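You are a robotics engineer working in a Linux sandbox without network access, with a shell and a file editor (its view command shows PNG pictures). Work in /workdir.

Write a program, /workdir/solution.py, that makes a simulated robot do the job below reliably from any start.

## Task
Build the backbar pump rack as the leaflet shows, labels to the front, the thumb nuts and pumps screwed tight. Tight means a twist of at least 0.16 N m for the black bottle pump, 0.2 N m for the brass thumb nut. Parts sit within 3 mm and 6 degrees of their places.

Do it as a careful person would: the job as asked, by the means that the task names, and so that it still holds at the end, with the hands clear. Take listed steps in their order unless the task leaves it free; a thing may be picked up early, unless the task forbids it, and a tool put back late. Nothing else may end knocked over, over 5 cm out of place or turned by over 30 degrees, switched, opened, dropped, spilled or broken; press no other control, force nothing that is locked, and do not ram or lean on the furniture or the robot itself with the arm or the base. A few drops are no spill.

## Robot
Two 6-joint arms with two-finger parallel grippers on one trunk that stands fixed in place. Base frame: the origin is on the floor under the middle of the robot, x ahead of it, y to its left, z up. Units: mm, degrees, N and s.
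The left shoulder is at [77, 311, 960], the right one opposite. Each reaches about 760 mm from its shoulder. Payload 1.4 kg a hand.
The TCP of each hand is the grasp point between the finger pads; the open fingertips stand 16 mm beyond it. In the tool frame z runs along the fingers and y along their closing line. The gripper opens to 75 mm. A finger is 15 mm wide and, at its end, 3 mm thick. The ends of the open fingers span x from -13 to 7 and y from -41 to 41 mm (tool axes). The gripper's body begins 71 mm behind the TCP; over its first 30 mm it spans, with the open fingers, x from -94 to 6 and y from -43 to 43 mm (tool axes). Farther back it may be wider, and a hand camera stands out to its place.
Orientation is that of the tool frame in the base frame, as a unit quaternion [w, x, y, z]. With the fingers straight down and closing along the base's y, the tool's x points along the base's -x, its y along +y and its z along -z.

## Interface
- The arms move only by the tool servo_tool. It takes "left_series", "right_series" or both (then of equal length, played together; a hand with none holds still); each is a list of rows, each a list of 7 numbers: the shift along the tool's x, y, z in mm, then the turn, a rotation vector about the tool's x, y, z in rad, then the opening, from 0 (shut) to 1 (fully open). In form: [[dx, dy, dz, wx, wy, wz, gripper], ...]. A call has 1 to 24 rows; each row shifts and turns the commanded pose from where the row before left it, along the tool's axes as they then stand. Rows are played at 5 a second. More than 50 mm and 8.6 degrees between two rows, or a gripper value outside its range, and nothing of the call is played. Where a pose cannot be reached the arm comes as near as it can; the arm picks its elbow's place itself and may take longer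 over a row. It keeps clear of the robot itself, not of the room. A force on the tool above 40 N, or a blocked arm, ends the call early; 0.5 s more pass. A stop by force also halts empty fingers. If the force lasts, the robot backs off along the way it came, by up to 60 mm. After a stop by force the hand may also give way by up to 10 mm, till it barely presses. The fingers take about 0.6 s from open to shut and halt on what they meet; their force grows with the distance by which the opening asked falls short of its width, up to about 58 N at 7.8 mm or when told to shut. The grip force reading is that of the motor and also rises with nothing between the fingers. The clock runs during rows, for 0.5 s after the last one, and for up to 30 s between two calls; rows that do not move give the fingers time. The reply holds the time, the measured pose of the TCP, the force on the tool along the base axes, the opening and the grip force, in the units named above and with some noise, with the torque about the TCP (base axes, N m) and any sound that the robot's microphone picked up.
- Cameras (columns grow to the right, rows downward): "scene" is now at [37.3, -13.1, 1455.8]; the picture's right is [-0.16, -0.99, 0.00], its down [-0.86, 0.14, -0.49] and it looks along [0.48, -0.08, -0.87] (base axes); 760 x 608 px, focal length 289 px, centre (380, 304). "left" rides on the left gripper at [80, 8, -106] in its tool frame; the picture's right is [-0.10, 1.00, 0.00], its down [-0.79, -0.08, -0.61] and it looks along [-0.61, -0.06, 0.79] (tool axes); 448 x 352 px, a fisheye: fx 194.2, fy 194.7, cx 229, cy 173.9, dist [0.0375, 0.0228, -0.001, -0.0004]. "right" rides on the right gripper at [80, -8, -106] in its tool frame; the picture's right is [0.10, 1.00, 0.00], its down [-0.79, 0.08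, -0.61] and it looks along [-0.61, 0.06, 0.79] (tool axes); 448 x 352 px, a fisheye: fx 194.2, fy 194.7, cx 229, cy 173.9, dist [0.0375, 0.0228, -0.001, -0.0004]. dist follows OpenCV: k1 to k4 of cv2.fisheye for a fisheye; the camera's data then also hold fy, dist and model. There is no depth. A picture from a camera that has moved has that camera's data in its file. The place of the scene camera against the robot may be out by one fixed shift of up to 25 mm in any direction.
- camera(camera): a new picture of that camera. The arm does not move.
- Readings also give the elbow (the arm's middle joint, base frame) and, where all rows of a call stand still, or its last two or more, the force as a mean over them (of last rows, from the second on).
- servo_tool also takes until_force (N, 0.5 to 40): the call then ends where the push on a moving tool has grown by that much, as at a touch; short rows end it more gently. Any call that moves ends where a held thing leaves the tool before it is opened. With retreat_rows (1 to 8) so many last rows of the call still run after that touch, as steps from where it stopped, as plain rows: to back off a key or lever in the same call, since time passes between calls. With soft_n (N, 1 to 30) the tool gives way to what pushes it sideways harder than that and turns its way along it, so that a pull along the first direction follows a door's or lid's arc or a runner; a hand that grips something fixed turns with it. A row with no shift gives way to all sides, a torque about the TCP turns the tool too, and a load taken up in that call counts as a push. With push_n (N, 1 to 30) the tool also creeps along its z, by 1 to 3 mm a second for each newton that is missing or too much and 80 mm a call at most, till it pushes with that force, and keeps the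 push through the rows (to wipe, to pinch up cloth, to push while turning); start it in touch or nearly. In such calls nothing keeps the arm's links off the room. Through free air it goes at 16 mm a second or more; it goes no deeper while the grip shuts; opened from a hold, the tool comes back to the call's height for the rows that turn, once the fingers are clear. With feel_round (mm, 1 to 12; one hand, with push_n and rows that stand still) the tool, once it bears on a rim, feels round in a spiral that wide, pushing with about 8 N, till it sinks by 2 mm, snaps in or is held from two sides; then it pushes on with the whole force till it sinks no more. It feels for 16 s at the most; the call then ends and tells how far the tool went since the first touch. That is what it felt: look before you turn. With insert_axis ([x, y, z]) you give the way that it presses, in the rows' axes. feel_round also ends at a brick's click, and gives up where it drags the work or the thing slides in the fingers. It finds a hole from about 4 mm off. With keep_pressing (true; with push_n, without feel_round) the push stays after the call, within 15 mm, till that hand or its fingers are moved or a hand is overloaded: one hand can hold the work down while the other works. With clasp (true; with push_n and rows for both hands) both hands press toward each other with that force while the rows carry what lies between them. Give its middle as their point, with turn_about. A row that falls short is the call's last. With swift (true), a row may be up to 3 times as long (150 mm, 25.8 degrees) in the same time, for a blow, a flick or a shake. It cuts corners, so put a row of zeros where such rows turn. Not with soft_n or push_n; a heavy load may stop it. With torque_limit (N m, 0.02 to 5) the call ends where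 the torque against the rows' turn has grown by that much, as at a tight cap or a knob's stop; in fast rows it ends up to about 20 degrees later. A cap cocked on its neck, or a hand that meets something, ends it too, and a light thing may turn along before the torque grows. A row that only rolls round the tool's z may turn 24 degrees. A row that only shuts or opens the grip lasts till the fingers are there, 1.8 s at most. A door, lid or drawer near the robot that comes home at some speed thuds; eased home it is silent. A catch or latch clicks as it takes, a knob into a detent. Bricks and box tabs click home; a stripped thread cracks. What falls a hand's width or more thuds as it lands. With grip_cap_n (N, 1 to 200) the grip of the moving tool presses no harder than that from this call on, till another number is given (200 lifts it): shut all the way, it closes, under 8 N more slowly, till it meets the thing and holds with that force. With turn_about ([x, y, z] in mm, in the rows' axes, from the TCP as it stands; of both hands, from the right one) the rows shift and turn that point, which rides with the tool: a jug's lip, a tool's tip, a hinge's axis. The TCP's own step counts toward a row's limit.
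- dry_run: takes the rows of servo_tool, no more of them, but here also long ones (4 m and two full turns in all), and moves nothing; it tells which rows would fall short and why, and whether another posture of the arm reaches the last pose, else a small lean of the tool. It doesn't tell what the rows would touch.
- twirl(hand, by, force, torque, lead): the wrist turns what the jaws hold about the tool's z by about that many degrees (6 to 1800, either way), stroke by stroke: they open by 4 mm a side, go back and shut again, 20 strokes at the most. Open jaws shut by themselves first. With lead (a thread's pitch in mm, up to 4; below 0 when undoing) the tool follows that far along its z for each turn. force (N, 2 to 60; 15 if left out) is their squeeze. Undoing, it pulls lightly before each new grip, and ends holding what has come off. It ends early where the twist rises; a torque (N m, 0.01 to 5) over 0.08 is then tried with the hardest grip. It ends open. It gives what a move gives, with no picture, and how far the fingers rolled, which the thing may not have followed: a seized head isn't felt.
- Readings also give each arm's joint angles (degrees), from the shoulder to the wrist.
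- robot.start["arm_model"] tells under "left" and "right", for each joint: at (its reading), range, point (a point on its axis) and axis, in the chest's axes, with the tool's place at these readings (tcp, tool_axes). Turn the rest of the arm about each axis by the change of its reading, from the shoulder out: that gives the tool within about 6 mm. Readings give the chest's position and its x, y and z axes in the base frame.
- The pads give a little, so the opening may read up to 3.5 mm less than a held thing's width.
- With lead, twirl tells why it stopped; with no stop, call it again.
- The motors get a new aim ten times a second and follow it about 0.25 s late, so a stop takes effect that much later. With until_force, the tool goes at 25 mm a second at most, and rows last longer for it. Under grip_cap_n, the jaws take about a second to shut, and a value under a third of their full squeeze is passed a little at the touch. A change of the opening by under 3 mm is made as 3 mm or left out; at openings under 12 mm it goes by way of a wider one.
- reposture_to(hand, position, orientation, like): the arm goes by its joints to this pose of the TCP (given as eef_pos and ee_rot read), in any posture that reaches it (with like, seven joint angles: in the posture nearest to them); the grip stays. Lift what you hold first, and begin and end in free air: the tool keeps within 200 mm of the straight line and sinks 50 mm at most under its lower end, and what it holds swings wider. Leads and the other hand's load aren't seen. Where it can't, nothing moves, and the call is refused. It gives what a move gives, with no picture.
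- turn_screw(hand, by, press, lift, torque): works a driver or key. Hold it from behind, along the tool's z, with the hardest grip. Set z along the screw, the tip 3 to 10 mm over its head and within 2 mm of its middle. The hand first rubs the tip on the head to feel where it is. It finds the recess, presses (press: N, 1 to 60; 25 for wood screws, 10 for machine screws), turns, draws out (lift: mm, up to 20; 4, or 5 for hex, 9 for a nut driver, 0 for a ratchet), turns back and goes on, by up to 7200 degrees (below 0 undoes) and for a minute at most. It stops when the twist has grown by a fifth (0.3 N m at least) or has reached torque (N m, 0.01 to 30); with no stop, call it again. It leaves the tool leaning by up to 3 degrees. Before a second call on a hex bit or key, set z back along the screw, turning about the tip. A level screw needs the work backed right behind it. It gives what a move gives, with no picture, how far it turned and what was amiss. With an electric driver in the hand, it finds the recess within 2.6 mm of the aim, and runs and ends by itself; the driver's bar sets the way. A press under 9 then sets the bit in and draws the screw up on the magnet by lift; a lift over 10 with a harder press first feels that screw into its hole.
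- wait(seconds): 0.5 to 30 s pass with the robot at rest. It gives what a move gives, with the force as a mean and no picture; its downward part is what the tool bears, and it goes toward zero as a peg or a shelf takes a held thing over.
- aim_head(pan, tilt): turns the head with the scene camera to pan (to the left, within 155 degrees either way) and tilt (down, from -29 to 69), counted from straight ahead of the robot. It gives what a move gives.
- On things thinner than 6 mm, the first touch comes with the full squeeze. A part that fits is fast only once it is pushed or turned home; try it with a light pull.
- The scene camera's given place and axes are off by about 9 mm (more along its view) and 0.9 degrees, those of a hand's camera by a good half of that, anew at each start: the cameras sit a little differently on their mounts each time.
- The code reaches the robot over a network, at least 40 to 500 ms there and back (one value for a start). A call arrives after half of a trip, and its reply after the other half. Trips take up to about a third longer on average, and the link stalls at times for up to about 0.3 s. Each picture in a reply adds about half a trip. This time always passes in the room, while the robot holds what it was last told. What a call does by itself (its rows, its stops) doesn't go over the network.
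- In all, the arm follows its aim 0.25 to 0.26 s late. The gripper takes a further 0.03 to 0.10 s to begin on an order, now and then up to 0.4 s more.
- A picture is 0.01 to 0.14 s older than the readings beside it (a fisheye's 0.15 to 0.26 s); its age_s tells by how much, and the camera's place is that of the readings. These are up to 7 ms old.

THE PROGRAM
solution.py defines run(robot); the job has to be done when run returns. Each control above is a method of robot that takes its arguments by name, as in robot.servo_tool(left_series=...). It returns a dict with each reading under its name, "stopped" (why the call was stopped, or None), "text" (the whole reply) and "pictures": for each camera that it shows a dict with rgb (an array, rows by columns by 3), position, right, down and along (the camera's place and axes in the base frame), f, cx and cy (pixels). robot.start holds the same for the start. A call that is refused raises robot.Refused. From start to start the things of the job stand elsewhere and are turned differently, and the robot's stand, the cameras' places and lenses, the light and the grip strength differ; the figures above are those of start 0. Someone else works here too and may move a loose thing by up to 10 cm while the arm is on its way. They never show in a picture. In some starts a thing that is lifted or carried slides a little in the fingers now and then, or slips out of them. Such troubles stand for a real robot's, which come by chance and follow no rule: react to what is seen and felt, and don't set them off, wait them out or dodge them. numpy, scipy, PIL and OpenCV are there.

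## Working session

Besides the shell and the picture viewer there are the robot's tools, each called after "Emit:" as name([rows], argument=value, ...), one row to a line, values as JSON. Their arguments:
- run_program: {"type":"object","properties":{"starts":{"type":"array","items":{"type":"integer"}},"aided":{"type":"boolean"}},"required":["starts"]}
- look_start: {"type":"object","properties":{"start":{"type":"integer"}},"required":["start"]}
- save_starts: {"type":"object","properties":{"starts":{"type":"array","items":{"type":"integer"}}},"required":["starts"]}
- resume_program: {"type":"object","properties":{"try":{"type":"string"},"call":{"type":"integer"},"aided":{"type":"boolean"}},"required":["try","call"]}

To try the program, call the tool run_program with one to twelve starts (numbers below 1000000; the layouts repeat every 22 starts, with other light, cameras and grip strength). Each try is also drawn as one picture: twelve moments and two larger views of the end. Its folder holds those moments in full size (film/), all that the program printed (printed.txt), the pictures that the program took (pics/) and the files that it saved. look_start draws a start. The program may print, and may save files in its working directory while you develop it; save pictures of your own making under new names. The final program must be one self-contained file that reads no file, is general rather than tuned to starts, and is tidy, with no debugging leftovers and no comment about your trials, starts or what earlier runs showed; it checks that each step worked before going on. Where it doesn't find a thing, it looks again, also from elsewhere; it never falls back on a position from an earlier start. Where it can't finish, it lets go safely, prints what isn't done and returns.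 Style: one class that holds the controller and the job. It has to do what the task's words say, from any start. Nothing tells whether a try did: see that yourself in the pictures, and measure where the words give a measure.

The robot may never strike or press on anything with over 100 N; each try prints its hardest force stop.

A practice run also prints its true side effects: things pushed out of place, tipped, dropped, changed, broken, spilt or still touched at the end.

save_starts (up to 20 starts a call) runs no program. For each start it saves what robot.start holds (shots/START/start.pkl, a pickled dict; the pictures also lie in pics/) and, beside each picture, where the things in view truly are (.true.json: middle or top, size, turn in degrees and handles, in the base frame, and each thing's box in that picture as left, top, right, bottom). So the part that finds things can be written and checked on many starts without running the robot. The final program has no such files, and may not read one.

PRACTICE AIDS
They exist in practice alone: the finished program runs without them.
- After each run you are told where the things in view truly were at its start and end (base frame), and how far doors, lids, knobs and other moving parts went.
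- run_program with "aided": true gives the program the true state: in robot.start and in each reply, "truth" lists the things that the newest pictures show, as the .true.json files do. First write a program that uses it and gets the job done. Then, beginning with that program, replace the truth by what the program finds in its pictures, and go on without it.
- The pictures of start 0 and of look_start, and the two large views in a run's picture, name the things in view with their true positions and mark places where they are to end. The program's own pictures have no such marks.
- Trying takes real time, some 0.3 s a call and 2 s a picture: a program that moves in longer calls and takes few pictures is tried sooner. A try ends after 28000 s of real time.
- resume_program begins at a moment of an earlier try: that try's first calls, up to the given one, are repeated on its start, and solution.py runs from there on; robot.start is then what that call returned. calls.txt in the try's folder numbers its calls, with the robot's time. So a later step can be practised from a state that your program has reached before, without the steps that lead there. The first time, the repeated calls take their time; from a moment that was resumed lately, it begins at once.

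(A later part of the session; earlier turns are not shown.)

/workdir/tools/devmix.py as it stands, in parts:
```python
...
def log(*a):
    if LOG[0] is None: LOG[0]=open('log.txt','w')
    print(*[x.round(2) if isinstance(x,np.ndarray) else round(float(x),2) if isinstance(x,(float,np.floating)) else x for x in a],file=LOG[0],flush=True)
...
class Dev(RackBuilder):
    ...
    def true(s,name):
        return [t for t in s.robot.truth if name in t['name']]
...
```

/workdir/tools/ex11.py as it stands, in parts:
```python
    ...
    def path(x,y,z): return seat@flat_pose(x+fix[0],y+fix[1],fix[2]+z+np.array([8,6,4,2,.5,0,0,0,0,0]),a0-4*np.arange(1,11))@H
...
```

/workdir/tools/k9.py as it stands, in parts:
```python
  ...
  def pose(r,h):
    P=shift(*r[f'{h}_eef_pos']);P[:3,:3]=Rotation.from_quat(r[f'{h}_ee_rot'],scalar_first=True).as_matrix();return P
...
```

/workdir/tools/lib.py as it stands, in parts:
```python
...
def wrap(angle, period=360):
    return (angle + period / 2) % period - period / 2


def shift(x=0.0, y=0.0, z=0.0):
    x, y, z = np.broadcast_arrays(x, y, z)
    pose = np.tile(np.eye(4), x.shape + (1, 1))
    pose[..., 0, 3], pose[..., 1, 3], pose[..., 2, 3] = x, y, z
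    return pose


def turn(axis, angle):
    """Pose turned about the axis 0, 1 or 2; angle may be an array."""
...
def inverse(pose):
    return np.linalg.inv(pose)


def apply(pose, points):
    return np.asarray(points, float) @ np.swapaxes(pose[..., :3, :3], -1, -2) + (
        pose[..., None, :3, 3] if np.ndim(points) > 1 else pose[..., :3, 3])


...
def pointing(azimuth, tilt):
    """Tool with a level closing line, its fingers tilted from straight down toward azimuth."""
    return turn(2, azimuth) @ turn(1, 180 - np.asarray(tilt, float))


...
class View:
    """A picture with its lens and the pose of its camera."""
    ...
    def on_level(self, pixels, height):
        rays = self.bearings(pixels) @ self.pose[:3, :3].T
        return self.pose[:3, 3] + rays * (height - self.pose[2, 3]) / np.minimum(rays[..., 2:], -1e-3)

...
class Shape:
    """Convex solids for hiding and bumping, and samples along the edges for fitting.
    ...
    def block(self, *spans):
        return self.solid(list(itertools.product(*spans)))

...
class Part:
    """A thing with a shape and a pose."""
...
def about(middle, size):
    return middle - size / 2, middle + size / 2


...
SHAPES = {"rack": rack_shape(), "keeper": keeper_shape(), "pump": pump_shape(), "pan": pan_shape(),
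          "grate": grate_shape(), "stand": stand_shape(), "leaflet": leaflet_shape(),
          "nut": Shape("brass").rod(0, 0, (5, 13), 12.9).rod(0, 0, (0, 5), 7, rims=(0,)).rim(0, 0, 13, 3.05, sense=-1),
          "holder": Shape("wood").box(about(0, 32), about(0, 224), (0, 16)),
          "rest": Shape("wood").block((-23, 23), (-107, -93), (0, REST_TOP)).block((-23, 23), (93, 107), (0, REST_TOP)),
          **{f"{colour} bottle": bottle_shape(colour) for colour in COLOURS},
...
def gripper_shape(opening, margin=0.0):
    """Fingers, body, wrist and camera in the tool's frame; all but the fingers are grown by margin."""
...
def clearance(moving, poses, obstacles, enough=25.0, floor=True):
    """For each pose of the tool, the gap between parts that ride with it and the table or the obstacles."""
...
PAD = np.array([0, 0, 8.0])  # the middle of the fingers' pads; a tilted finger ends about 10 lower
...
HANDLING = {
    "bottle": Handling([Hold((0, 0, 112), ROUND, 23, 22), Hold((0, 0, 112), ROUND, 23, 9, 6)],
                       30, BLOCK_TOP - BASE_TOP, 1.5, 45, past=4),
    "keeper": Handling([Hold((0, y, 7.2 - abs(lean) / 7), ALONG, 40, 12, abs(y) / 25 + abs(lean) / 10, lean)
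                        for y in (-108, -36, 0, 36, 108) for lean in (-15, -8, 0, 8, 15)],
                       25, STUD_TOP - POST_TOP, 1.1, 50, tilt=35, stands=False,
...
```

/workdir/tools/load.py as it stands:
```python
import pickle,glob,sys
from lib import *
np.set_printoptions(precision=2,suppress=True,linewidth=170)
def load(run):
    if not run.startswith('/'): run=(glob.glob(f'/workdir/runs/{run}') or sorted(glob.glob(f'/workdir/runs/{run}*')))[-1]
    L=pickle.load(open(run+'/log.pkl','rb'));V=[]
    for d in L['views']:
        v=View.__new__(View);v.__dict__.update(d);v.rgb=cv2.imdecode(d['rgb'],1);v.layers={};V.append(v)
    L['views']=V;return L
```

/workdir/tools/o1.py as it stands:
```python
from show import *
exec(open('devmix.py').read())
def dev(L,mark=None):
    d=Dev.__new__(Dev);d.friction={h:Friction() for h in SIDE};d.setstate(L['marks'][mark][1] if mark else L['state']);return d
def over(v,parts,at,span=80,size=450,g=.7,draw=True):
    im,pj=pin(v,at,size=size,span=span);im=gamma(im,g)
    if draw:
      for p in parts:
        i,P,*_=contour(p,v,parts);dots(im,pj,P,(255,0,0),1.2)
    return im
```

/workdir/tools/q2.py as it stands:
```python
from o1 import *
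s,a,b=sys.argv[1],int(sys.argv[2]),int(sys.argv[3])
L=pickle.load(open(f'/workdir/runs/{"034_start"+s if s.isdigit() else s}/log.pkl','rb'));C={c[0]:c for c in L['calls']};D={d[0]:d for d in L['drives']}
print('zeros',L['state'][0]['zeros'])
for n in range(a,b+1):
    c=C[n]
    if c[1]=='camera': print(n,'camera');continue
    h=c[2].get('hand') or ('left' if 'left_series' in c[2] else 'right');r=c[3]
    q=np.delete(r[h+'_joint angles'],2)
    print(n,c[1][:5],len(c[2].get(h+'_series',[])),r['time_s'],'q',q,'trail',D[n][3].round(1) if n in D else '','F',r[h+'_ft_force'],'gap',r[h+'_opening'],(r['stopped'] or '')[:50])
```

View /workdir/v/a.png

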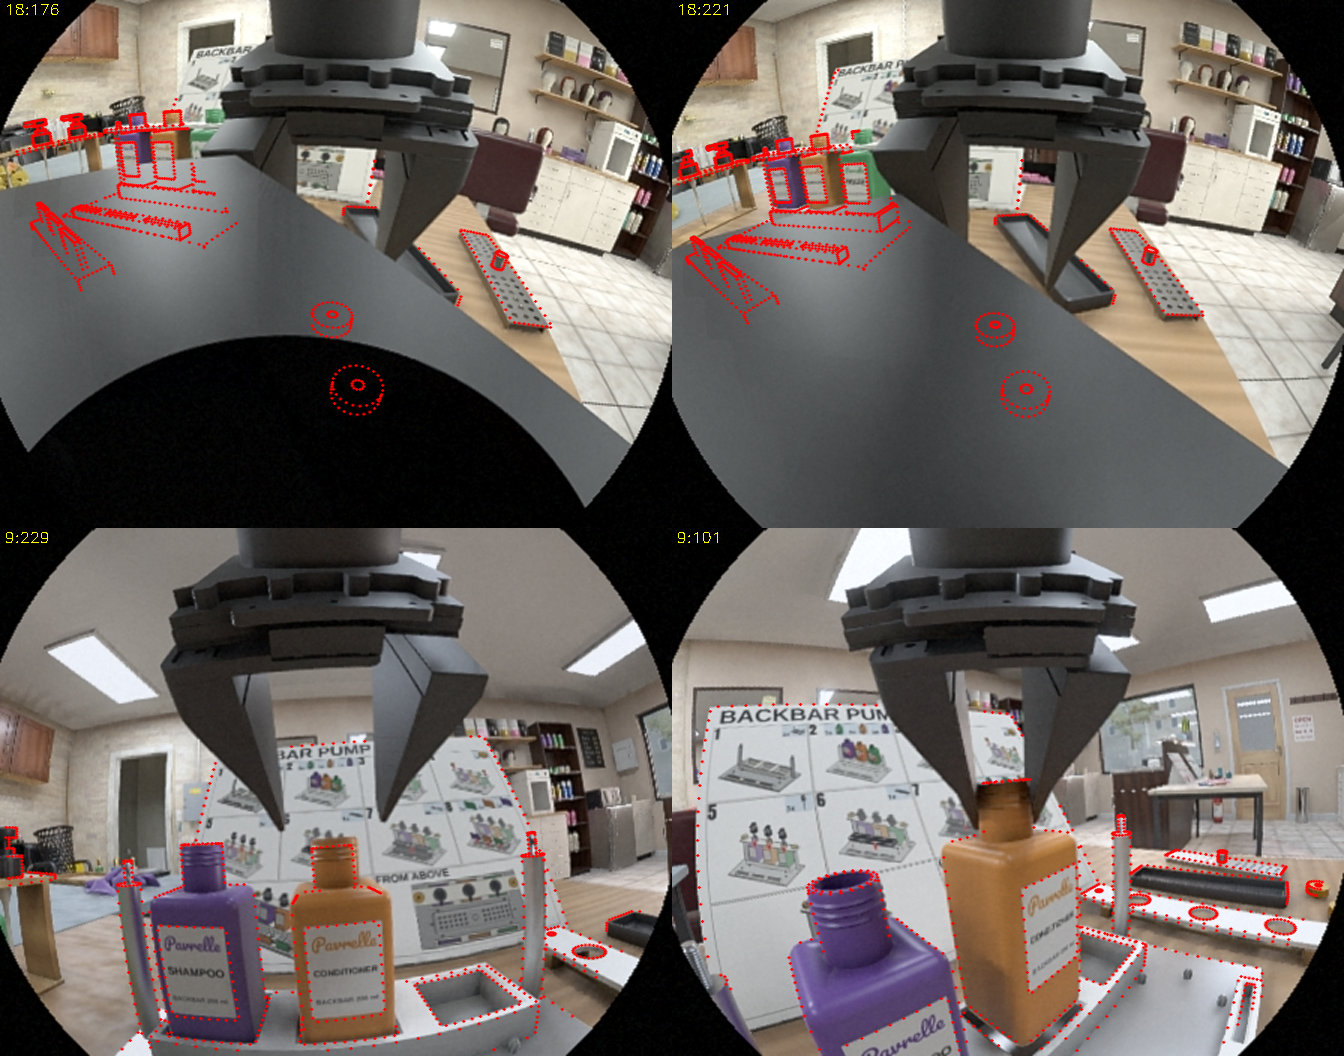

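```bash
cd /workdir; grep -A3 -B3 "call 174" runs/034_start18/log.txt | cut -c1-400;  grep -h "\[call" runs/034_start*/log.txt | sed -E 's/call [0-9]+//; s/[0-9.]+/N/g' | sort | uniq -c | sort -rn | cut -c1-330 | head -30
```

```text
171 299 match nut 1 1 [0.83] 43.3 [ 0.01  0.01  0.02 -0.    0.   -0.  ] [0.52 0.45 0.48]
173 302 match nut 1 1 [0.88] 48.56 [-0.67 -0.55  0.05  0.   -0.    0.  ] [0.21 0.45 0.48]
173 302 match nut 1 2 [0.87] 92.91 [ 0.1   0.04  0.17  0.    0.   -0.  ] [0.32 0.42 0.42]
   [call 174 stopped: None ["right hand out of reach, approached as far as the arm can: row 17 (row 17: the arm would meet the robot's body; short by 2.0 mm and 7.0 degrees)"] ]
176 307 match nut 1 1 [0.] 0.14 [-0.21 -0.04 -0.01  0.   -0.   -0.  ] [1.86 1.99 0.5 ]
176 307 TROUBLE the nut 1 is not where it was
MARK trouble nut 1 0 call 176
     38    [ stopped: stopped in row N (left hand): the torque grew by the amount asked; the commanded pose is now the measured one ['stopped in row N (left hand): the torque grew by the amount asked; the commanded pose is now the measured one'] ]
     37    [ stopped: stopped in row N (right hand): the torque grew by the amount asked; the commanded pose is now the measured one ['stopped in row N (right hand): the torque grew by the amount asked; the commanded pose is now the measured one'] ]
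     23    [ stopped: stopped in row N (left hand): the held thing left the tool; the commanded pose is now the measured one ['stopped in row N (left hand): the held thing left the tool; the commanded pose is now the measured one'] ]
     13    [ stopped: None ["right hand out of reach, approached as far as the arm can: row N (row N: the arm would meet the robot's body; short by N mm and N degrees)"] ]
     11    [ stopped: None ['stops so far: N, the hardest at N N'] ]
      4    [ stopped: stopped in row N (right hand): the held thing left the tool; the commanded pose is now the measured one ['stopped in row N (right hand): the held thing left the tool; the commanded pose is now the measured one'] ]
      1    [ stopped: stopped in row N (left hand): the force on the tool passed its limit at N N (the readings are from after the stop); the commanded pose is now the measured one ['stops so far: N, the hardest at N N', 'stopped in row N (left hand): the force on the tool passed its limit at N N (the readings are from after the
      1    [ stopped: None ['heard: thud, thud, thud'] ]
      1    [ stopped: None ["left hand out of reach, approached as far as the arm can: row N (row N: the arm can't take that pose from this posture; short by N mm and N degrees)"] ]
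```

```bash
cd /workdir/tools; cat > b1.py <<'E'
from o1 import *
L=load('034_start18');d=dev(L,'trouble nut 1 0')
for c in (176,221):
    v=[v for v in L['views'] if v.call<=c][-1]
    P=inverse(d.base['right'])@v.pose; T=P@inverse(v.mount)
    print(c,P[:3,3],P[:3,2],T[:3,3],T[:3,2])
E
python3 b1.py; grep -h "meet the robot" ../runs/0*/log.txt | wc -l; grep -l "meet the robot" ../runs/0*/log.txt; ls ../runs/034_start18 ../runs/034_start18/film | head -40
```

```text
176 [  65.02 -415.56  876.79] [ 0.72 -0.48 -0.5 ] [ 165.58 -485.32  807.49] [ 0.27 -0.26 -0.92]
221 [  61.89 -410.21  886.8 ] [ 0.7  -0.53 -0.49] [ 158.38 -487.36  819.58] [ 0.29 -0.26 -0.92]
15
../runs/027_start3/log.txt
../runs/032_start1/log.txt
../runs/034_start1/log.txt
../runs/034_start18/log.txt
../runs/034_start18:
calls.txt
film
film.png
log.pkl
log.txt
pics
printed.txt
solution.py

../runs/034_start18/film:
00_0s.png
01_34s.png
02_70s.png
03_134s.png
04_193s.png
05_275s.png
06_384s.png
07_536s.png
08_742s.png
09_871s.png
10_1031s.png
11_1162s.png
```

View /workdir/runs/034_start18/film/06_384s.png

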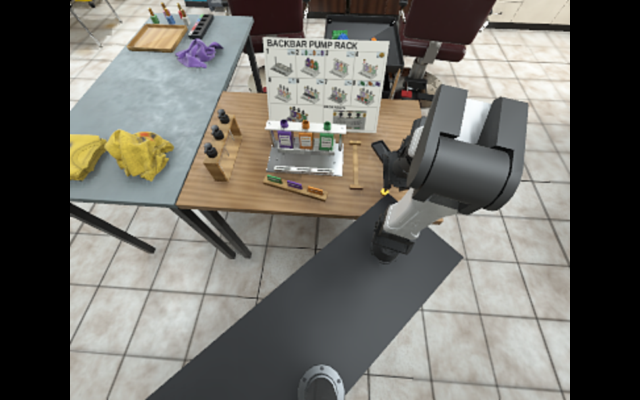

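```bash
cd /workdir/tools; ls ../shots/18/pics ../shots/18; cat ../shots/18/pics/000_scene.json; python3 - <<'E'
import cv2
a=cv2.imread('../shots/18/pics/000_scene.png');b=cv2.imread('../shots/0/pics/000_scene.png')
import numpy as np
cv2.imwrite('../v/a.png',np.hstack([a,b]))
E
```

```text
../shots/18:
pics
start.pkl

../shots/18/pics:
000_left.json
000_left.png
000_left.true.json
000_right.json
000_right.png
000_right.true.json
000_scene.json
000_scene.png
000_scene.true.json
{"position": [17.2, -55.4, 1455.5], "right": [-0.6583, -0.7527, 0.0], "down": [-0.6575, 0.5751, -0.4868], "along": [0.3664, -0.3204, -0.8735], "f": 362.1, "cx": 380.0, "cy": 304.0, "age_s": 0.028}
```

View /workdir/v/a.png

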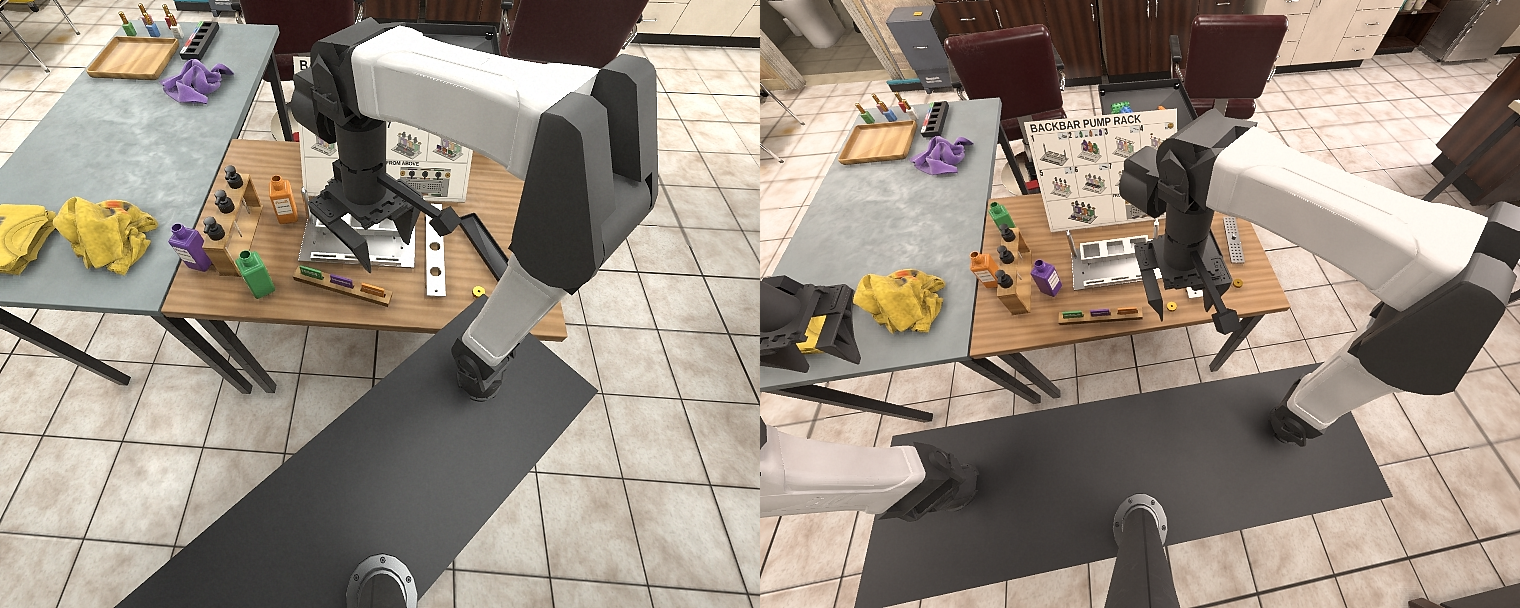

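```bash
cd /workdir/tools; cat > b1.py <<'E'
from o1 import *
import json
def sv(n):
    j=json.load(open(f'../shots/{n}/pics/000_scene.json'));j['rgb']=np.zeros((608,760,3));return View(j)
for z in (830,845,860,875):
    print(z,sv(18).on_level([(484,295),(598,391)],z)[:,:2].round().tolist(),sv(0).on_level([(631,497),(96,607),(133,436),(556,365)],z)[:,:2].round().tolist())
L=load('034_start18');d=dev(L,'trouble nut 1 0')
for c,px in ((176,[(578,412),(470,320),(258,165),(30,200),(140,178)]),(221,[(1270-672,380),(1100-672,320),(900-672,178)])):
    v=[v for v in L['views'] if v.call<=c][-1];v.pose=inverse(d.base['right'])@v.pose
    p=np.array([447,351])-np.array(px)/1.5
    for z in (830,845,860,870):print(c,z,v.on_level(p,z)[:,:2].round().tolist())
E
python3 b1.py
```

```text
830 [[158.0, -455.0], [-101.0, -457.0]] [[-81.0, -453.0], [-83.0, 455.0], [165.0, 461.0], [170.0, -430.0]]
845 [[154.0, -446.0], [-99.0, -447.0]] [[-78.0, -443.0], [-80.0, 444.0], [162.0, 449.0], [167.0, -420.0]]
860 [[151.0, -436.0], [-96.0, -437.0]] [[-76.0, -432.0], [-77.0, 433.0], [159.0, 438.0], [164.0, -410.0]]
875 [[148.0, -427.0], [-93.0, -428.0]] [[-73.0, -422.0], [-74.0, 422.0], [156.0, 427.0], [160.0, -400.0]]
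176 830 [[55.0, -480.0], [92.0, -482.0], [291.0, -489.0], [281.0, -318.0], [288.0, -398.0]]
176 845 [[58.0, -459.0], [83.0, -461.0], [219.0, -465.0], [212.0, -349.0], [217.0, -403.0]]
176 860 [[61.0, -439.0], [75.0, -440.0], [146.0, -442.0], [142.0, -381.0], [145.0, -409.0]]
176 870 [[64.0, -425.0], [69.0, -425.0], [98.0, -426.0], [96.0, -401.0], [97.0, -413.0]]
221 830 [[43.0, -500.0], [97.0, -479.0], [329.0, -492.0]]
221 845 [[48.0, -476.0], [88.0, -461.0], [258.0, -471.0]]
221 860 [[53.0, -453.0], [79.0, -443.0], [188.0, -449.0]]
221 870 [[56.0, -437.0], [72.0, -430.0], [141.0, -434.0]]
```

```bash
cd /workdir/tools; cat q6.py; python3 q6.py 034 nut | cut -c1-200 | head -70
```

```text
import re,sys,numpy as np,glob
run,kind=sys.argv[1:3];K=int(sys.argv[3]) if len(sys.argv)>3 else 7
A=lambda s:np.array(s.replace(',',' ').split(),float)
f=lambda a:' '.join('%.1f'%x for x in a)
for d in sorted(glob.glob(f'/workdir/runs/{run}_start*'),key=lambda d:int(d.split('start')[1])):
    s=d.split('start')[1];on=False;out='';E=[];k=0
    def flush():
        global out,E
        if out: print(out,' ERR',f(np.mean(E,0)) if E else '')
        out='';E=[]
    for l in open(d+'/log.txt'):
        m=re.match(r'(\d+) \d+ plan (.*) (left|right) \[.*\] (\S+) (\S+) ',l)
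        if m:
            flush();on=kind in m[2];k=0
            if on: out=f"{s}:{m[1]}{m[3][0]} t{float(m[5]):.0f}"
        if not on: continue
        m=re.match(r'\s+ERR .*?\[(.*?)\] tilt (\S+) (\S+) az (\S+)',l)
        if m and k<3:
            e=A(m[1]);a=np.radians(float(m[4]));E.append([e[0]*np.cos(a)+e[1]*np.sin(a),-e[0]*np.sin(a)+e[1]*np.cos(a),e[2]])
        m=re.match(r'\d+ \d+ touched (\d+) \[(.*?)\] (\S+) \[(.*?)\]',l)
        if m:
            k+=1
            if k<=K: out+=f" |{f(A(m[4]))}"
        if k>K:
            m=re.match(r'\d+ \d+ entered (\d+) \[(.*?)\]',l)
            if m: out+=f' ..IN{m[1]}({f(A(m[2]))})'
            continue
        m=re.match(r'\d+ \d+ lowered \[(.*?)\]',l)
        if m: out=re.sub(r' L[-.\d]+$','',out)+f' L{A(m[1])[2]:.1f}'
        m=re.match(r'\d+ \d+ pulled (\S+)',l)
        if m: out+=f' p{float(m[1]):.1f}'
        m=re.match(r'\d+ \d+ twisted \[(.*?)\]',l)
        if m: t=A(m[1]);out+=f' t({np.hypot(*t[:2]):.1f},{t[2]:.1f})'
        m=re.match(r'\d+ \d+ entered \d+ \[(.*?)\]',l)
        if m: out+=f' IN({f(A(m[1]))})'
    flush()
0:478l t45 |-1.3 1.0 -2.7 t(0.3,-2.8) p7.5 |-0.8 0.3 -1.1 t(0.8,-2.5) p11.5 |-1.4 0.0 -3.0 t(1.5,-2.1) p11.2 |0.8 -0.1 -0.4 |0.1 0.7 -0.8 t(2.1,-2.1) p10.5 |-0.8 -0.2 -3.8 t(1.3,-0.9) p1.9 IN(-0.8 0.6
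0:685r t25  ERR 
1:172r t45 |-1.6 0.4 -0.6 |-2.1 1.1 -2.8 t(0.7,0.2) p0.7 IN(-4.0 -0.0 -1.9)  ERR 2.5 -1.3 -0.3
1:269r t30 |-0.8 0.0 1.4 |0.2 -0.2 1.2 |-2.2 0.8 -1.5 t(0.5,-0.3) p0.3 IN(-6.0 -0.1 -1.6)  ERR 3.5 -2.2 -1.4
2:180l t50 |-0.8 0.2 -4.4 t(0.5,-0.7) p1.8 IN(-0.9 0.1 -3.2)  ERR 0.5 0.5 -0.1
2:261r t20 |-8.6 2.8 0.2 |-4.7 1.4 -0.4 |-4.9 0.9 -1.2 t(1.5,0.8) p4.5 |-0.2 -0.6 -1.1 t(0.4,0.1) p1.7 IN(0.2 -0.6 0.8)  ERR 1.9 0.1 -0.3
4:198l t45 |-0.4 -0.2 -5.3 t(0.5,-0.8) p2.1 IN(-1.9 -0.3 -4.0)  ERR 0.4 0.8 2.0
4:297r t40 |-0.7 0.0 -0.3 |-0.8 -0.8 -2.8 t(0.5,-0.3) p0.5 IN(-2.2 -1.4 -2.6)  ERR 0.8 1.1 0.4
7:468l t40 |-0.1 -0.2 -3.4 t(0.7,-0.4) p0.9 IN(0.8 0.0 -2.9)  ERR -0.1 0.2 -0.7
7:564r t30 L1.1  ERR 
7:592r t50  ERR 
7:643r t50 |-1.5 0.2 -2.4 t(0.4,-1.7) p4.3 |-0.6 0.3 -1.1 |-1.6 -0.1 -2.2 t(2.2,0.8) p10.3 |0.8 0.2 -1.4 t(0.6,-0.0) p10.6 |-0.7 1.0 -1.5 t(1.5,0.2) p12.6 |-0.8 -0.6 -2.1 t(1.5,0.3) p12.9 |-1.9 0.5 -3
9:501r t30  ERR 
9:546r t30  ERR 
9:604r t50 |-1.0 -0.5 -3.6 t(0.5,-0.7) p1.1 IN(-1.3 -1.1 -3.3)  ERR 1.2 -0.1 0.1
9:821r t55  ERR 
10:556r t45 |-1.2 0.2 -3.1 t(0.8,0.1) p0.5 IN(-1.5 -0.1 -2.4)  ERR 1.6 0.2 0.1
10:707r t25 |-0.5 -0.1 0.5 |-0.3 -0.7 -0.1 |-3.2 0.3 0.2 |1.7 0.2 1.2 |-0.8 1.3 0.4 |-1.5 -0.6 -0.9 t(1.3,-1.5) p0.7 IN(-2.9 -1.2 -1.7)  ERR 2.2 0.5 -0.8
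12:218l t45 |-1.0 0.4 -2.8 t(1.0,-0.2) p0.5 IN(-1.1 0.4 -2.5)  ERR 0.4 0.1 -0.8
12:328r t35 |-0.8 0.7 0.9 |-1.0 0.7 0.8 |-1.9 0.1 0.5 |0.5 1.0 1.0 |-0.3 1.2 1.0 |-1.2 -0.1 -1.2 t(0.5,-0.9) p1.3 IN(-1.8 -0.7 -0.8)  ERR 2.1 0.4 -1.4
13:543l t50  ERR 
13:605l t45 |-1.0 0.6 -1.2 t(2.1,0.1) p9.6 |-0.2 0.0 -1.2 t(1.1,0.4) p11.5 |-2.5 0.4 -1.8 t(1.6,-2.7) p0.2 IN(-2.5 0.1 -4.3)  ERR 2.9 0.8 1.5
13:702r t40 |-0.4 -0.0 -2.7 t(0.4,-0.2) p1.2 IN(-2.6 -1.3 -1.7)  ERR 1.5 0.9 -0.1
16:449l t45 |0.9 -0.1 -1.6 t(3.5,0.5) p10.6 |-0.3 -0.2 -0.8 |-2.3 0.2 -1.2 t(2.6,0.1) p10.7 |1.3 -0.2 -2.2 t(3.0,0.9) p9.8 |-0.2 0.9 -1.5 t(1.8,0.6) p9.5 |-0.5 -0.9 -1.1 t(2.1,0.5) p10.7 |0.2 -0.1 -0.
16:808l t45 |-0.6 -0.1 0.1 |-1.0 -1.2 -3.5 t(0.2,-0.2) p0.4 IN(-0.4 -1.8 -3.3)  ERR 1.0 1.4 -0.1
16:991r t35  ERR 3.0 1.4 -1.2
18:169r t35  ERR 
18:216r t35  ERR 
18:261r t35  ERR 
18:306r t35  ERR 
18:351r t35  ERR 
18:396r t35  ERR 
18:441r t35  ERR 
18:486r t35  ERR 
18:531r t35  ERR 
18:576r t35  ERR 
18:621r t35  ERR 
18:666r t35  ERR 
21:250r t45 |-0.1 -0.0 0.7 |0.8 -0.8 -0.4 |-2.2 0.3 -0.5 |1.4 -0.2 0.6 |-0.2 1.2 0.3 |-1.8 -0.4 -0.9 t(0.5,-2.4) p1.4 IN(-2.2 -0.8 -1.8)  ERR 2.3 0.1 -0.5
21:390r t35 |-1.4 -0.8 -3.1 t(0.1,-1.2) p2.4 |2.0 -1.8 0.2 |-0.9 -0.4 -2.2 t(0.3,-0.9) p2.5 |2.5 -1.2 0.9 |3.0 -1.3 1.0 |1.8 -2.8 0.9 |6.6 -5.0 0.4  ERR 2.0 -0.0 -0.5
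```

```bash
cd /workdir/tools; cat > b2.py <<'E'
from o1 import *
how=HANDLING['pump'];sh=SHAPES['pump']
for z,past in ((13.2,2),(11,2),(11,0),(9,0),(11,-2)):
  print('z',z,'past',past)
  for tilt in (25,35,45,55,65,75):
    g=shift(0,0,z)@shift(past)@pointing(0,tilt)@shift(*-PAD)
    ys=np.arange(0,360,5.)
    c=np.array([clearance([Part("gripper", gripper_shape(33), np.eye(4))], [np.eye(4)], [Part('p',sh,inverse(g)@turn(2,y+180))], floor=False)[0] for y in ys])
    bad=ys[(c<0.3)&(ys<=180)];print('  ',tilt,bad.min(initial=999),bad.max(initial=0),'tip low',apply(g,gripper_shape(33).skin)[:,2].min().round(1))
E
python3 b2.py; grep -h "sweep" ../runs/034_start*/log.txt | awk '{print $4,$5,$6,$7}' | sort | uniq -c | sort -k3,3n | awk '{printf "%s|", $0} END {print ""}'
```

```text
z 13.2 past 2
   25 10.0 170.0 tip low 3.0
   35 10.0 170.0 tip low 2.6
   45 10.0 170.0 tip low 2.6
   55 10.0 170.0 tip low 2.9
   65 10.0 170.0 tip low 3.5
   75 10.0 170.0 tip low 4.4
z 11 past 2
   25 10.0 170.0 tip low 0.8
   35 10.0 170.0 tip low 0.4
   45 10.0 170.0 tip low 0.4
   55 10.0 170.0 tip low 0.7
   65 10.0 170.0 tip low 1.3
   75 10.0 170.0 tip low 2.2
z 11 past 0
   25 10.0 170.0 tip low 0.8
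   35 10.0 170.0 tip low 0.4
   45 10.0 170.0 tip low 0.4
   55 10.0 170.0 tip low 0.7
   65 10.0 170.0 tip low 1.3
   75 10.0 170.0 tip low 2.2
z 9 past 0
   25 10.0 170.0 tip low -1.2
   35 10.0 170.0 tip low -1.6
   45 10.0 170.0 tip low -1.6
   55 10.0 170.0 tip low -1.3
   65 10.0 170.0 tip low -0.7
   75 10.0 170.0 tip low 0.2
z 11 past -2
   25 10.0 170.0 tip low 0.8
   35 10.0 170.0 tip low 0.4
   45 10.0 170.0 tip low 0.4
   55 10.0 170.0 tip low 0.7
   65 10.0 170.0 tip low 1.3
   75 10.0 170.0 tip low 2.2
      1 left 12 30.0 75.0|      1 right 12 90.0 50.0|      2 right 12 90.0 65.0|      3 left 12 -7.5 55.0|      1 left 13 37.5 55.0|      1 right 13 75.0 55.0|      1 right 13 90.0 65.0|      1 right 13 90.0 70.0|      5 left 13 0.0 65.0|      1 left 14 -7.5 50.0|      1 left 14 7.5 40.0|      1 left 14 7.5 50.0|      1 right 14 75.0 30.0|      2 right 14 75.0 85.0|      4 right 14 82.5 50.0|      1 left 15 22.5 45.0|      1 left 15 30.0 55.0|      2 left 15 22.5 40.0|      1 left 16 22.5 50.0|      1 left 16 30.0 40.0|      1 left 16 45.0 40.0|      1 right 16 105.0 25.0|      2 right 16 82.5 70.0|      2 right 16 82.5 75.0|      1 left 18 45.0 40.0|      1 right 18 90.0 50.0|      1 right 18 90.0 60.0|      3 left 18 37.5 40.0|      3 right 18 90.0 40.0|      1 left 19 37.5 35.0|      1 left 19 37.5 40.0|      1 left 19 45.0 35.0|      1 left 19 52.5 40.0|      1 left 19 60.0 40.0|      1 right 19 82.5 25.0|      1 right 19 82.5 45.0|      1 right 19 97.5 40.0|      1 right 19 97.5 50.0|      1 right 19 97.5 65.0|      2 left 19 37.5 45.0|      2 right 19 105.0 65.0|      2 right 19 90.0 45.0|      2 right 19 90.0 60.0|      3 left 19 52.5 25.0|
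```

```bash
cd /workdir/tools; awk '$1>=546 && $1<=563' ../runs/034_start9/log.txt | grep -v "settle" | cut -c1-190; grep -n "call 5[4-6]" ../runs/034_start9/log.txt | cut -c1-200; python3 q2.py 9 553 563;  python3 - <<'E'
from load import *
L=load('034_start9')
for v in L['views']:
    if v.call in (503,505,506,547,548,550,552,555,556,557,558,559,560,561,566,570,590,606,610,641) or 556<v.call<570:
        print(v.call,[(t['centre'],t['yaw'],t['tilt']) for t in v.truth if 'nut' in t['name']])
E
```

```text
546 975 match rack 18 [0.8  0.64 0.38 0.67 0.76] 9931.47 [-0.19  0.57 -0.45 -0.19 -0.01  0.03] [0.13 0.13 0.13]
546 975 match pump 1 18 [0.62] 1265.66 [-0.28 -0.44  0.55  0.02  0.01  0.64] [0.24 0.2  0.19]
546 975 match pump 2 18 [0.61] 1031.27 [-0.26 -0.63  0.53  0.06  0.   -0.68] [0.21 0.2  0.2 ]
546 975 match pump 3 18 [0.52] 745.75 [ 0.04 -0.86  1.08  0.04  0.01  0.14] [0.23 0.25 0.23]
546 975 match pan 18 [0.87] 385.11 [ 0.95  1.44  0.92  0.    0.03 -0.04] [0.33 0.47 0.36]
546 975 match grate 18 [0.78] 683.95 [ 0.78  0.42  0.54  0.02 -0.01 -0.08] [0.31 0.43 0.37]
546 975 match purple tag 18 [0.58] 297.18 [ 0.14  0.39 -0.22  0.    0.01 -0.17] [0.24 0.36 0.44]
546 975 match orange tag 18 [0.4] 182.07 [ 0.45 -0.55 -1.   -0.   -0.01 -0.22] [0.3  0.48 0.62]
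546 975 match green tag 18 [0.59] 300.0 [-0.4   0.08  0.    0.02  0.01 -0.42] [0.25 0.36 0.45]
546 975 match nut 1 18 [0.51] 186.31 [ 0.5   1.58 -0.03  0.01  0.01 -0.01] [0.43 0.49 0.57]
546 975 match nut 2 18 [0.54] 190.72 [ 0.43  0.97 -0.44  0.01  0.01 -0.  ] [0.38 0.45 0.54]
546 975 plan nut 1 right [ 7.59  8.89 66.73 70.91] -0.03 30.0 25.5
548 1008 match nut 1 1 [0.6] 31.1 [-0.19 -0.7   0.06 -0.   -0.    0.  ] [0.76 0.47 0.73]
548 1008 match nut 1 1 [0.6] 31.09 [-0.02 -0.01  0.03 -0.   -0.    0.  ] [0.59 0.44 0.48]
550 1011 match nut 1 1 [0.73] 40.4 [-0.14 -1.05  0.17 -0.   -0.    0.  ] [0.31 0.39 0.48]
550 1011 match nut 1 2 [0.69] 73.87 [-0.14  0.49  0.26 -0.   -0.    0.  ] [0.4  0.39 0.45]
552 1016 match nut 1 1 [0.75] 41.0 [-0.53  2.28  0.18 -0.   -0.    0.  ] [0.31 0.4  0.48]
552 1016 match nut 1 3 [0.72] 116.86 [-0.25 -1.21  0.99 -0.   -0.   -0.  ] [0.28 0.27 0.34]
555 1020 match nut 1 1 [0.77] 42.09 [ 1.4  -0.18  0.35 -0.   -0.   -0.  ] [0.78 0.21 0.43]
555 1020 match nut 1 3 [0.79] 130.08 [-1.48  0.07  0.62 -0.   -0.    0.  ] [0.28 0.23 0.28]
557 1024 neared 1.29
558 1025 closed 23.6 54.7
560 1026 in hand nut 1 0.7 34.43 [ 0.16 -0.47 -3.4  -0.04 -1.63 -0.01] [0.39 0.24 0.29 0.58 1.18 0.6 ] 15.2
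562 1029 TROUBLE the right arm stopped in row 1 (right hand): the held thing left the tool; the commanded pose is now the measured one
447:   [call 561 stopped: stopped in row 1 (right hand): the held thing left the tool; the commanded pose is now the measured one ['stopped in row 1 (right hand): the held thing left the tool; the com
449:MARK trouble nut 1 1 call 562
zeros {'left': array([ 0.22,  0.55, -0.58, -3.26, -1.01, -2.09]), 'right': array([-0.65,  0.29,  0.13,  0.55,  0.02,  0.66])}
553 servo 10 1018.6 q [-19.3  11.5 141.2  -2.2  80.8 -17.3] trail [-0.1 -0.7  0.9 -1.3  0.5  0.5] F [1.7, -1.3, 1.2] gap 41.9 
554 servo 4 1020.0 q [-17.9  18.6 140.   -8.2  81.3 -16.5] trail [ 0.1  0.8 -0.5 -1.1  0.3  0.3] F [-1.8, 0.1, 1.8] gap 41.9 
555 camera
556 servo 6 1022.0 q [-18.   18.5 140.  -10.8  81.2 -17.2] trail [ 0.   0.1  0.2  0.3 -0.   0.4] F [-1.0, -0.2, -1.8] gap 41.9 
557 servo 6 1023.8 q [-18.   21.4 140.1 -10.8  81.3 -17.3] trail [-0.1  1.   0.2 -0.4 -0.2  0.2] F [-0.7, -0.7, 1.8] gap 41.9 
558 servo 1 1024.8 q [-18.1  21.4 140.1 -10.9  81.2 -17.3] trail  F [0.3, -1.3, 2.5] gap 23.6 
559 servo 4 1026.2 q [-18.   15.7 138.9  -4.   81.2 -17.2] trail [ 0.1 -0.7 -0.5  0.1 -0.1  0.2] F [0.2, 0.1, -3.2] gap 15.2 
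560 camera
561 servo 24 1027.9 q [-18.   15.4 138.7  -3.7  81.2 -17.2] trail  F [-0.3, -0.4, -0.2] gap 0.0 stopped in row 1 (right hand): the held thing left
562 repos 0 1028.7 q [-18.1  15.4 138.7  -3.7  81.2 -17.2] trail  F [0.8, -1.6, -0.3] gap 0.0 
563 servo 1 1029.5 q [-60.3  -1.1  88.4  82.8  90.9   1.8] trail [ 0.4 -0.3  0.1  0.1  0.8  0.4] F [0.7, 2.0, 2.1] gap 45.0 
506 [([368.0, -335.0, 746.0], -83.0, 0), ([384.0, -389.0, 746.0], 107.0, 0)]
548 [([368.0, -335.0, 746.0], -83.0, 0), ([384.0, -389.0, 746.0], 107.0, 0)]
550 [([368.0, -335.0, 746.0], -83.0, 0), ([384.0, -389.0, 746.0], 107.0, 0)]
552 [([368.0, -335.0, 746.0], -83.0, 0), ([384.0, -389.0, 746.0], 107.0, 0)]
555 [([368.0, -335.0, 746.0], -83.0, 0), ([384.0, -389.0, 746.0], 107.0, 0)]
560 [([368.0, -335.0, 746.0], -83.0, 0), ([377.0, -388.0, 749.0], 106.0, 27)]
568 [([368.0, -335.0, 746.0], -83.0, 0), ([382.0, -387.0, 746.0], 106.0, 0)]
570 [([368.0, -335.0, 746.0], -83.0, 0), ([382.0, -387.0, 746.0], 106.0, 0)]
606 [([368.0, -335.0, 746.0], -83.0, 0), ([382.0, -387.0, 746.0], 106.0, 0)]
610 [([368.0, -335.0, 746.0], -83.0, 0), ([382.0, -387.0, 746.0], 106.0, 0)]
641 [([368.0, -335.0, 746.0], -83.0, 0), ([566.0, 38.0, 865.0], 86.0, 0)]
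```

```bash
cd /workdir/tools; cat > b2.py <<'E'
from o1 import *
sh=Shape().block((-27.7, -11), about(0, 7.6), (35.3, 41.6))
for z,past in ((13.2,2),(11,2),(11,-2)):
  print('z',z,'past',past)
  for tilt in (25,35,45,55,65,75,85):
    g=shift(0,0,z)@shift(past)@pointing(0,tilt)@shift(*-PAD)
    ys=np.arange(0,181,2.5)
    c=np.array([clearance([Part("gripper", gripper_shape(31), np.eye(4))], [np.eye(4)], [Part('p',sh,inverse(g)@turn(2,y+180))], floor=False)[0] for y in ys])
    bad=ys[(c<0.3)];print('  ',tilt,bad.min(initial=999),bad.max(initial=0),c.min().round(1))
E
python3 b2.py
```

```text
z 13.2 past 2
   25 35.0 150.0 -5.3
   35 42.5 152.5 -6.0
   45 52.5 152.5 -6.0
   55 65.0 152.5 -5.8
   65 77.5 152.5 -5.2
   75 92.5 152.5 -4.6
   85 105.0 152.5 -3.7
z 11 past 2
   25 32.5 150.0 -5.6
   35 42.5 152.5 -6.2
   45 52.5 152.5 -6.0
   55 67.5 152.5 -6.0
   65 82.5 152.5 -5.2
   75 97.5 152.5 -4.9
   85 112.5 152.5 -3.9
z 11 past -2
   25 40.0 152.5 -6.0
   35 52.5 152.5 -6.0
   45 65.0 152.5 -5.8
   55 80.0 152.5 -5.2
   65 95.0 152.5 -4.9
   75 107.5 152.5 -4.2
   85 120.0 152.5 -2.7
```

```bash
cd /workdir/tools; cat > b3.py <<'E'
from load import *
import re,os
for d in sorted(glob.glob('/workdir/runs/0[23]*_start*')):
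    if not os.path.exists(d+'/log.txt'): continue
    T=open(d+'/log.txt').read()
    ev=[(m.start(),m[0]) for m in re.finditer(r'\d+ \d+ entered \d+|DONE pump.*|MARK pump \d tight call \d+|\d+ \d+ plan .*',T)]
    if not any('tight' in e[1] for e in ev): continue
    L=load(d);name=None
    for i,(p,e) in enumerate(ev):
        if ' plan ' in e: name=e.split('plan ')[1][:6]
        if 'entered' in e and name.startswith('pump'): c0=int(e.split()[0])
        if 'tight' in e:
            c1=int(e.split()[-1]);v1=[v for v in L['views'] if v.call<=c1][-1];v0=[v for v in L['views'] if v.call<=c0][-1]
            at=apply(inverse(L['state'][0]['base']['left']),apply(v1.pose@inverse(v1.mount),PAD))
            pk=lambda v,k:min([t for t in v.truth if k in t['name']],key=lambda t:np.linalg.norm((t['centre']-at)[:2]))
            a,b=pk(v0,'bottle pump'),pk(v1,'bottle pump');bt=[t for t in v1.truth if 'bottle' in t['name'] and 'pump' not in t['name']]
            bt=min(bt,key=lambda t:np.linalg.norm((t['centre']-at)[:2])) if bt else {'yaw':None}
            print(d[-11:],c0,c1,'yaw start',a['yaw'],'end',b['yaw'],'diff',wrap(b['yaw']-a['yaw']),'z',b['centre'][2],'bottle',bt['yaw'])
E
python3 b3.py
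```

```text
Traceback (most recent call last):
  File "/workdir/tools/b3.py", line 13, in <module>
    c1=int(e.split()[-1]);v1=[v for v in L['views'] if v.call<=c1][-1];v0=[v for v in L['views'] if v.call<=c0][-1]
                                                                                                            ^^
NameError: name 'c0' is not defined. Did you mean: 'c1'?
```

```bash
cd /workdir/tools; sed -i "s/L=load(d);name=None/L=load(d);name='';c0=None/; s/if 'tight' in e:/if 'tight' in e and c0:/" b3.py; python3 b3.py 2>&1 | tail -40; grep -c "DONE pump" ../runs/034_start*/log.txt | tr '\n' ' '
```

```text
/034_start1 464 544 yaw start -90.0 end 65.0 diff 155.0 z 832.0 bottle 90.0
/034_start1 676 732 yaw start -151.0 end -150.0 diff 1.0 z 830.0 bottle -90.0
034_start10 844 970 yaw start 160.0 end 162.0 diff 2.0 z 831.0 bottle 91.0
034_start13 824 1042 yaw start -89.0 end -87.0 diff 2.0 z 831.0 bottle -90.0
/034_start2 472 634 yaw start -122.0 end -121.0 diff 1.0 z 830.0 bottle 89.0
/034_start2 667 727 yaw start -90.0 end 112.0 diff -158.0 z 832.0 bottle 89.0
/034_start4 451 549 yaw start -91.0 end -14.0 diff 77.0 z 831.0 bottle -91.0
/034_start4 602 752 yaw start -90.0 end 103.0 diff -167.0 z 832.0 bottle -91.0
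/034_start7 1042 1288 yaw start -89.0 end -92.0 diff -3.0 z 830.0 bottle -91.0
../runs/034_start0/log.txt:0 ../runs/034_start1/log.txt:2 ../runs/034_start10/log.txt:1 ../runs/034_start12/log.txt:0 ../runs/034_start13/log.txt:1 ../runs/034_start16/log.txt:0 ../runs/034_start18/log.txt:0 ../runs/034_start2/log.txt:2 ../runs/034_start21/log.txt:0 ../runs/034_start4/log.txt:2 ../runs/034_start7/log.txt:1 ../runs/034_start9/log.txt:0 
```

```bash
cd /workdir/tools; cat t4.py; python3 - <<'E'
import json
for s in range(22):
    T={}
    for c in ('scene','left','right'):
        j=json.load(open(f'../shots/{s}/pics/000_{c}.true.json'))
        for t in (j if isinstance(j,list) else j.get('things',j)):
            if 'bottle pump' in t['name']: T[tuple(t['centre'])]=t['yaw']
    print(s,[(int(k[0]),int(k[1]),int(v)+90) for k,v in sorted(T.items())])
E
```

```text
from p1 import *
for s in map(int,sys.argv[1:]):
    d,F=layout(s);out=[];t=time.time();d.mount={h:shift(80,0,-106) for h in SIDE};d.built=['rack'];d.tried=[];d.vacated=[]
    A=assembly_steps()
    import os
    for names,host,seats in [A[i] for i in eval(os.environ.get('ORD','range(14)'))]:
        names=[n for n in names if n not in d.built and n in d.parts]
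        if not names or host not in d.built: out.append('?');continue
        how=HANDLING[kind_of(names[0])];parts=[d.parts[n] for n in names];goals=d.parts[host].pose@seats
        p=d.plan(parts,goals,how);tag=''
        if how.stands and (p is None or p.worth<-3):
            r=d.plan_relay(parts,goals,how,p)
            if r: d.parts[r[0].name].pose=r[1];p=d.plan([d.parts[r[0].name]],goals,how);tag='RELAY%d,%d:'%tuple(r[1][:2,3])
        if p:
            name=p.name;P=goals[p.goal]@p.grip
            out.append(tag+'%s%d/%d(%d,%d,%d)'%(p.hand[0],round(np.degrees(np.arctan2(P[1,2],P[0,2]))),round(180-lean_of(P)),p.worth,d.report[1],d.report[3])+('y%d r%d L%d'%(P[1,3],lean_of(seats[p.goal]),abs(np.degrees(np.arcsin(p.grip[2,1]))).round()) if name in('keeper','pan') else '')+('w%d'%p.width if name in ('pan','green tag') else ''))
        else: name=names[0];out.append('--'+name)
        if 'bottle' in name: d.vacated.append(shift(*d.parts[name].pose[:2,3]))
        d.parts[name].pose=goals[0];d.built.append(name)
        if how.torque:
            try: h,g=d.sweep(name,shift(*goals[0][:3,3]));out[-1]+='S%s%d/%d'%(h[0],len(g),round(180-lean_of(g[0])))
            except Trouble: out[-1]+='S--'
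    print(s,int(F[0,3]),' '.join(out),round(time.time()-t),flush=True)
0 [(479, 248, 0), (554, 248, 0), (629, 248, 0)]
1 [(379, 248, 0), (454, 248, 0), (529, 248, 0)]
2 [(429, 298, 0), (504, 298, 0), (579, 298, 0)]
3 [(429, 298, 0), (504, 298, 0), (579, 298, 0)]
4 [(429, 348, 0), (504, 348, 0), (579, 348, 0)]
5 [(479, 248, 0), (554, 248, 0), (629, 248, 0)]
6 [(429, 348, 0), (504, 348, 0), (579, 348, 0)]
7 [(479, 348, 0), (554, 348, 0), (629, 348, 0)]
8 [(429, 298, 0), (504, 298, 0), (579, 298, 0)]
9 [(429, 198, 0), (504, 198, 0), (579, 198, 0)]
10 [(429, 198, 0), (504, 198, 0), (579, 198, 0)]
11 [(429, 298, 0), (504, 298, 0), (579, 298, 0)]
12 [(379, 348, 0), (454, 348, 0), (529, 348, 0)]
13 [(429, 298, 0), (504, 298, 0), (579, 298, 0)]
14 [(429, 298, 0), (504, 298, 0), (579, 298, 0)]
15 [(379, 348, 0), (454, 348, 0), (529, 348, 0)]
16 [(379, 348, 0), (454, 348, 0), (529, 348, 0)]
17 [(429, 248, 0), (504, 248, 0), (579, 248, 0)]
18 [(620, -128, -45), (673, -181, -45), (726, -234, -45)]
19 [(429, 398, 0), (504, 398, 0), (579, 398, 0)]
20 [(429, 398, 0), (504, 398, 0), (579, 398, 0)]
21 [(429, 198, 0), (504, 198, 0), (579, 198, 0)]
```

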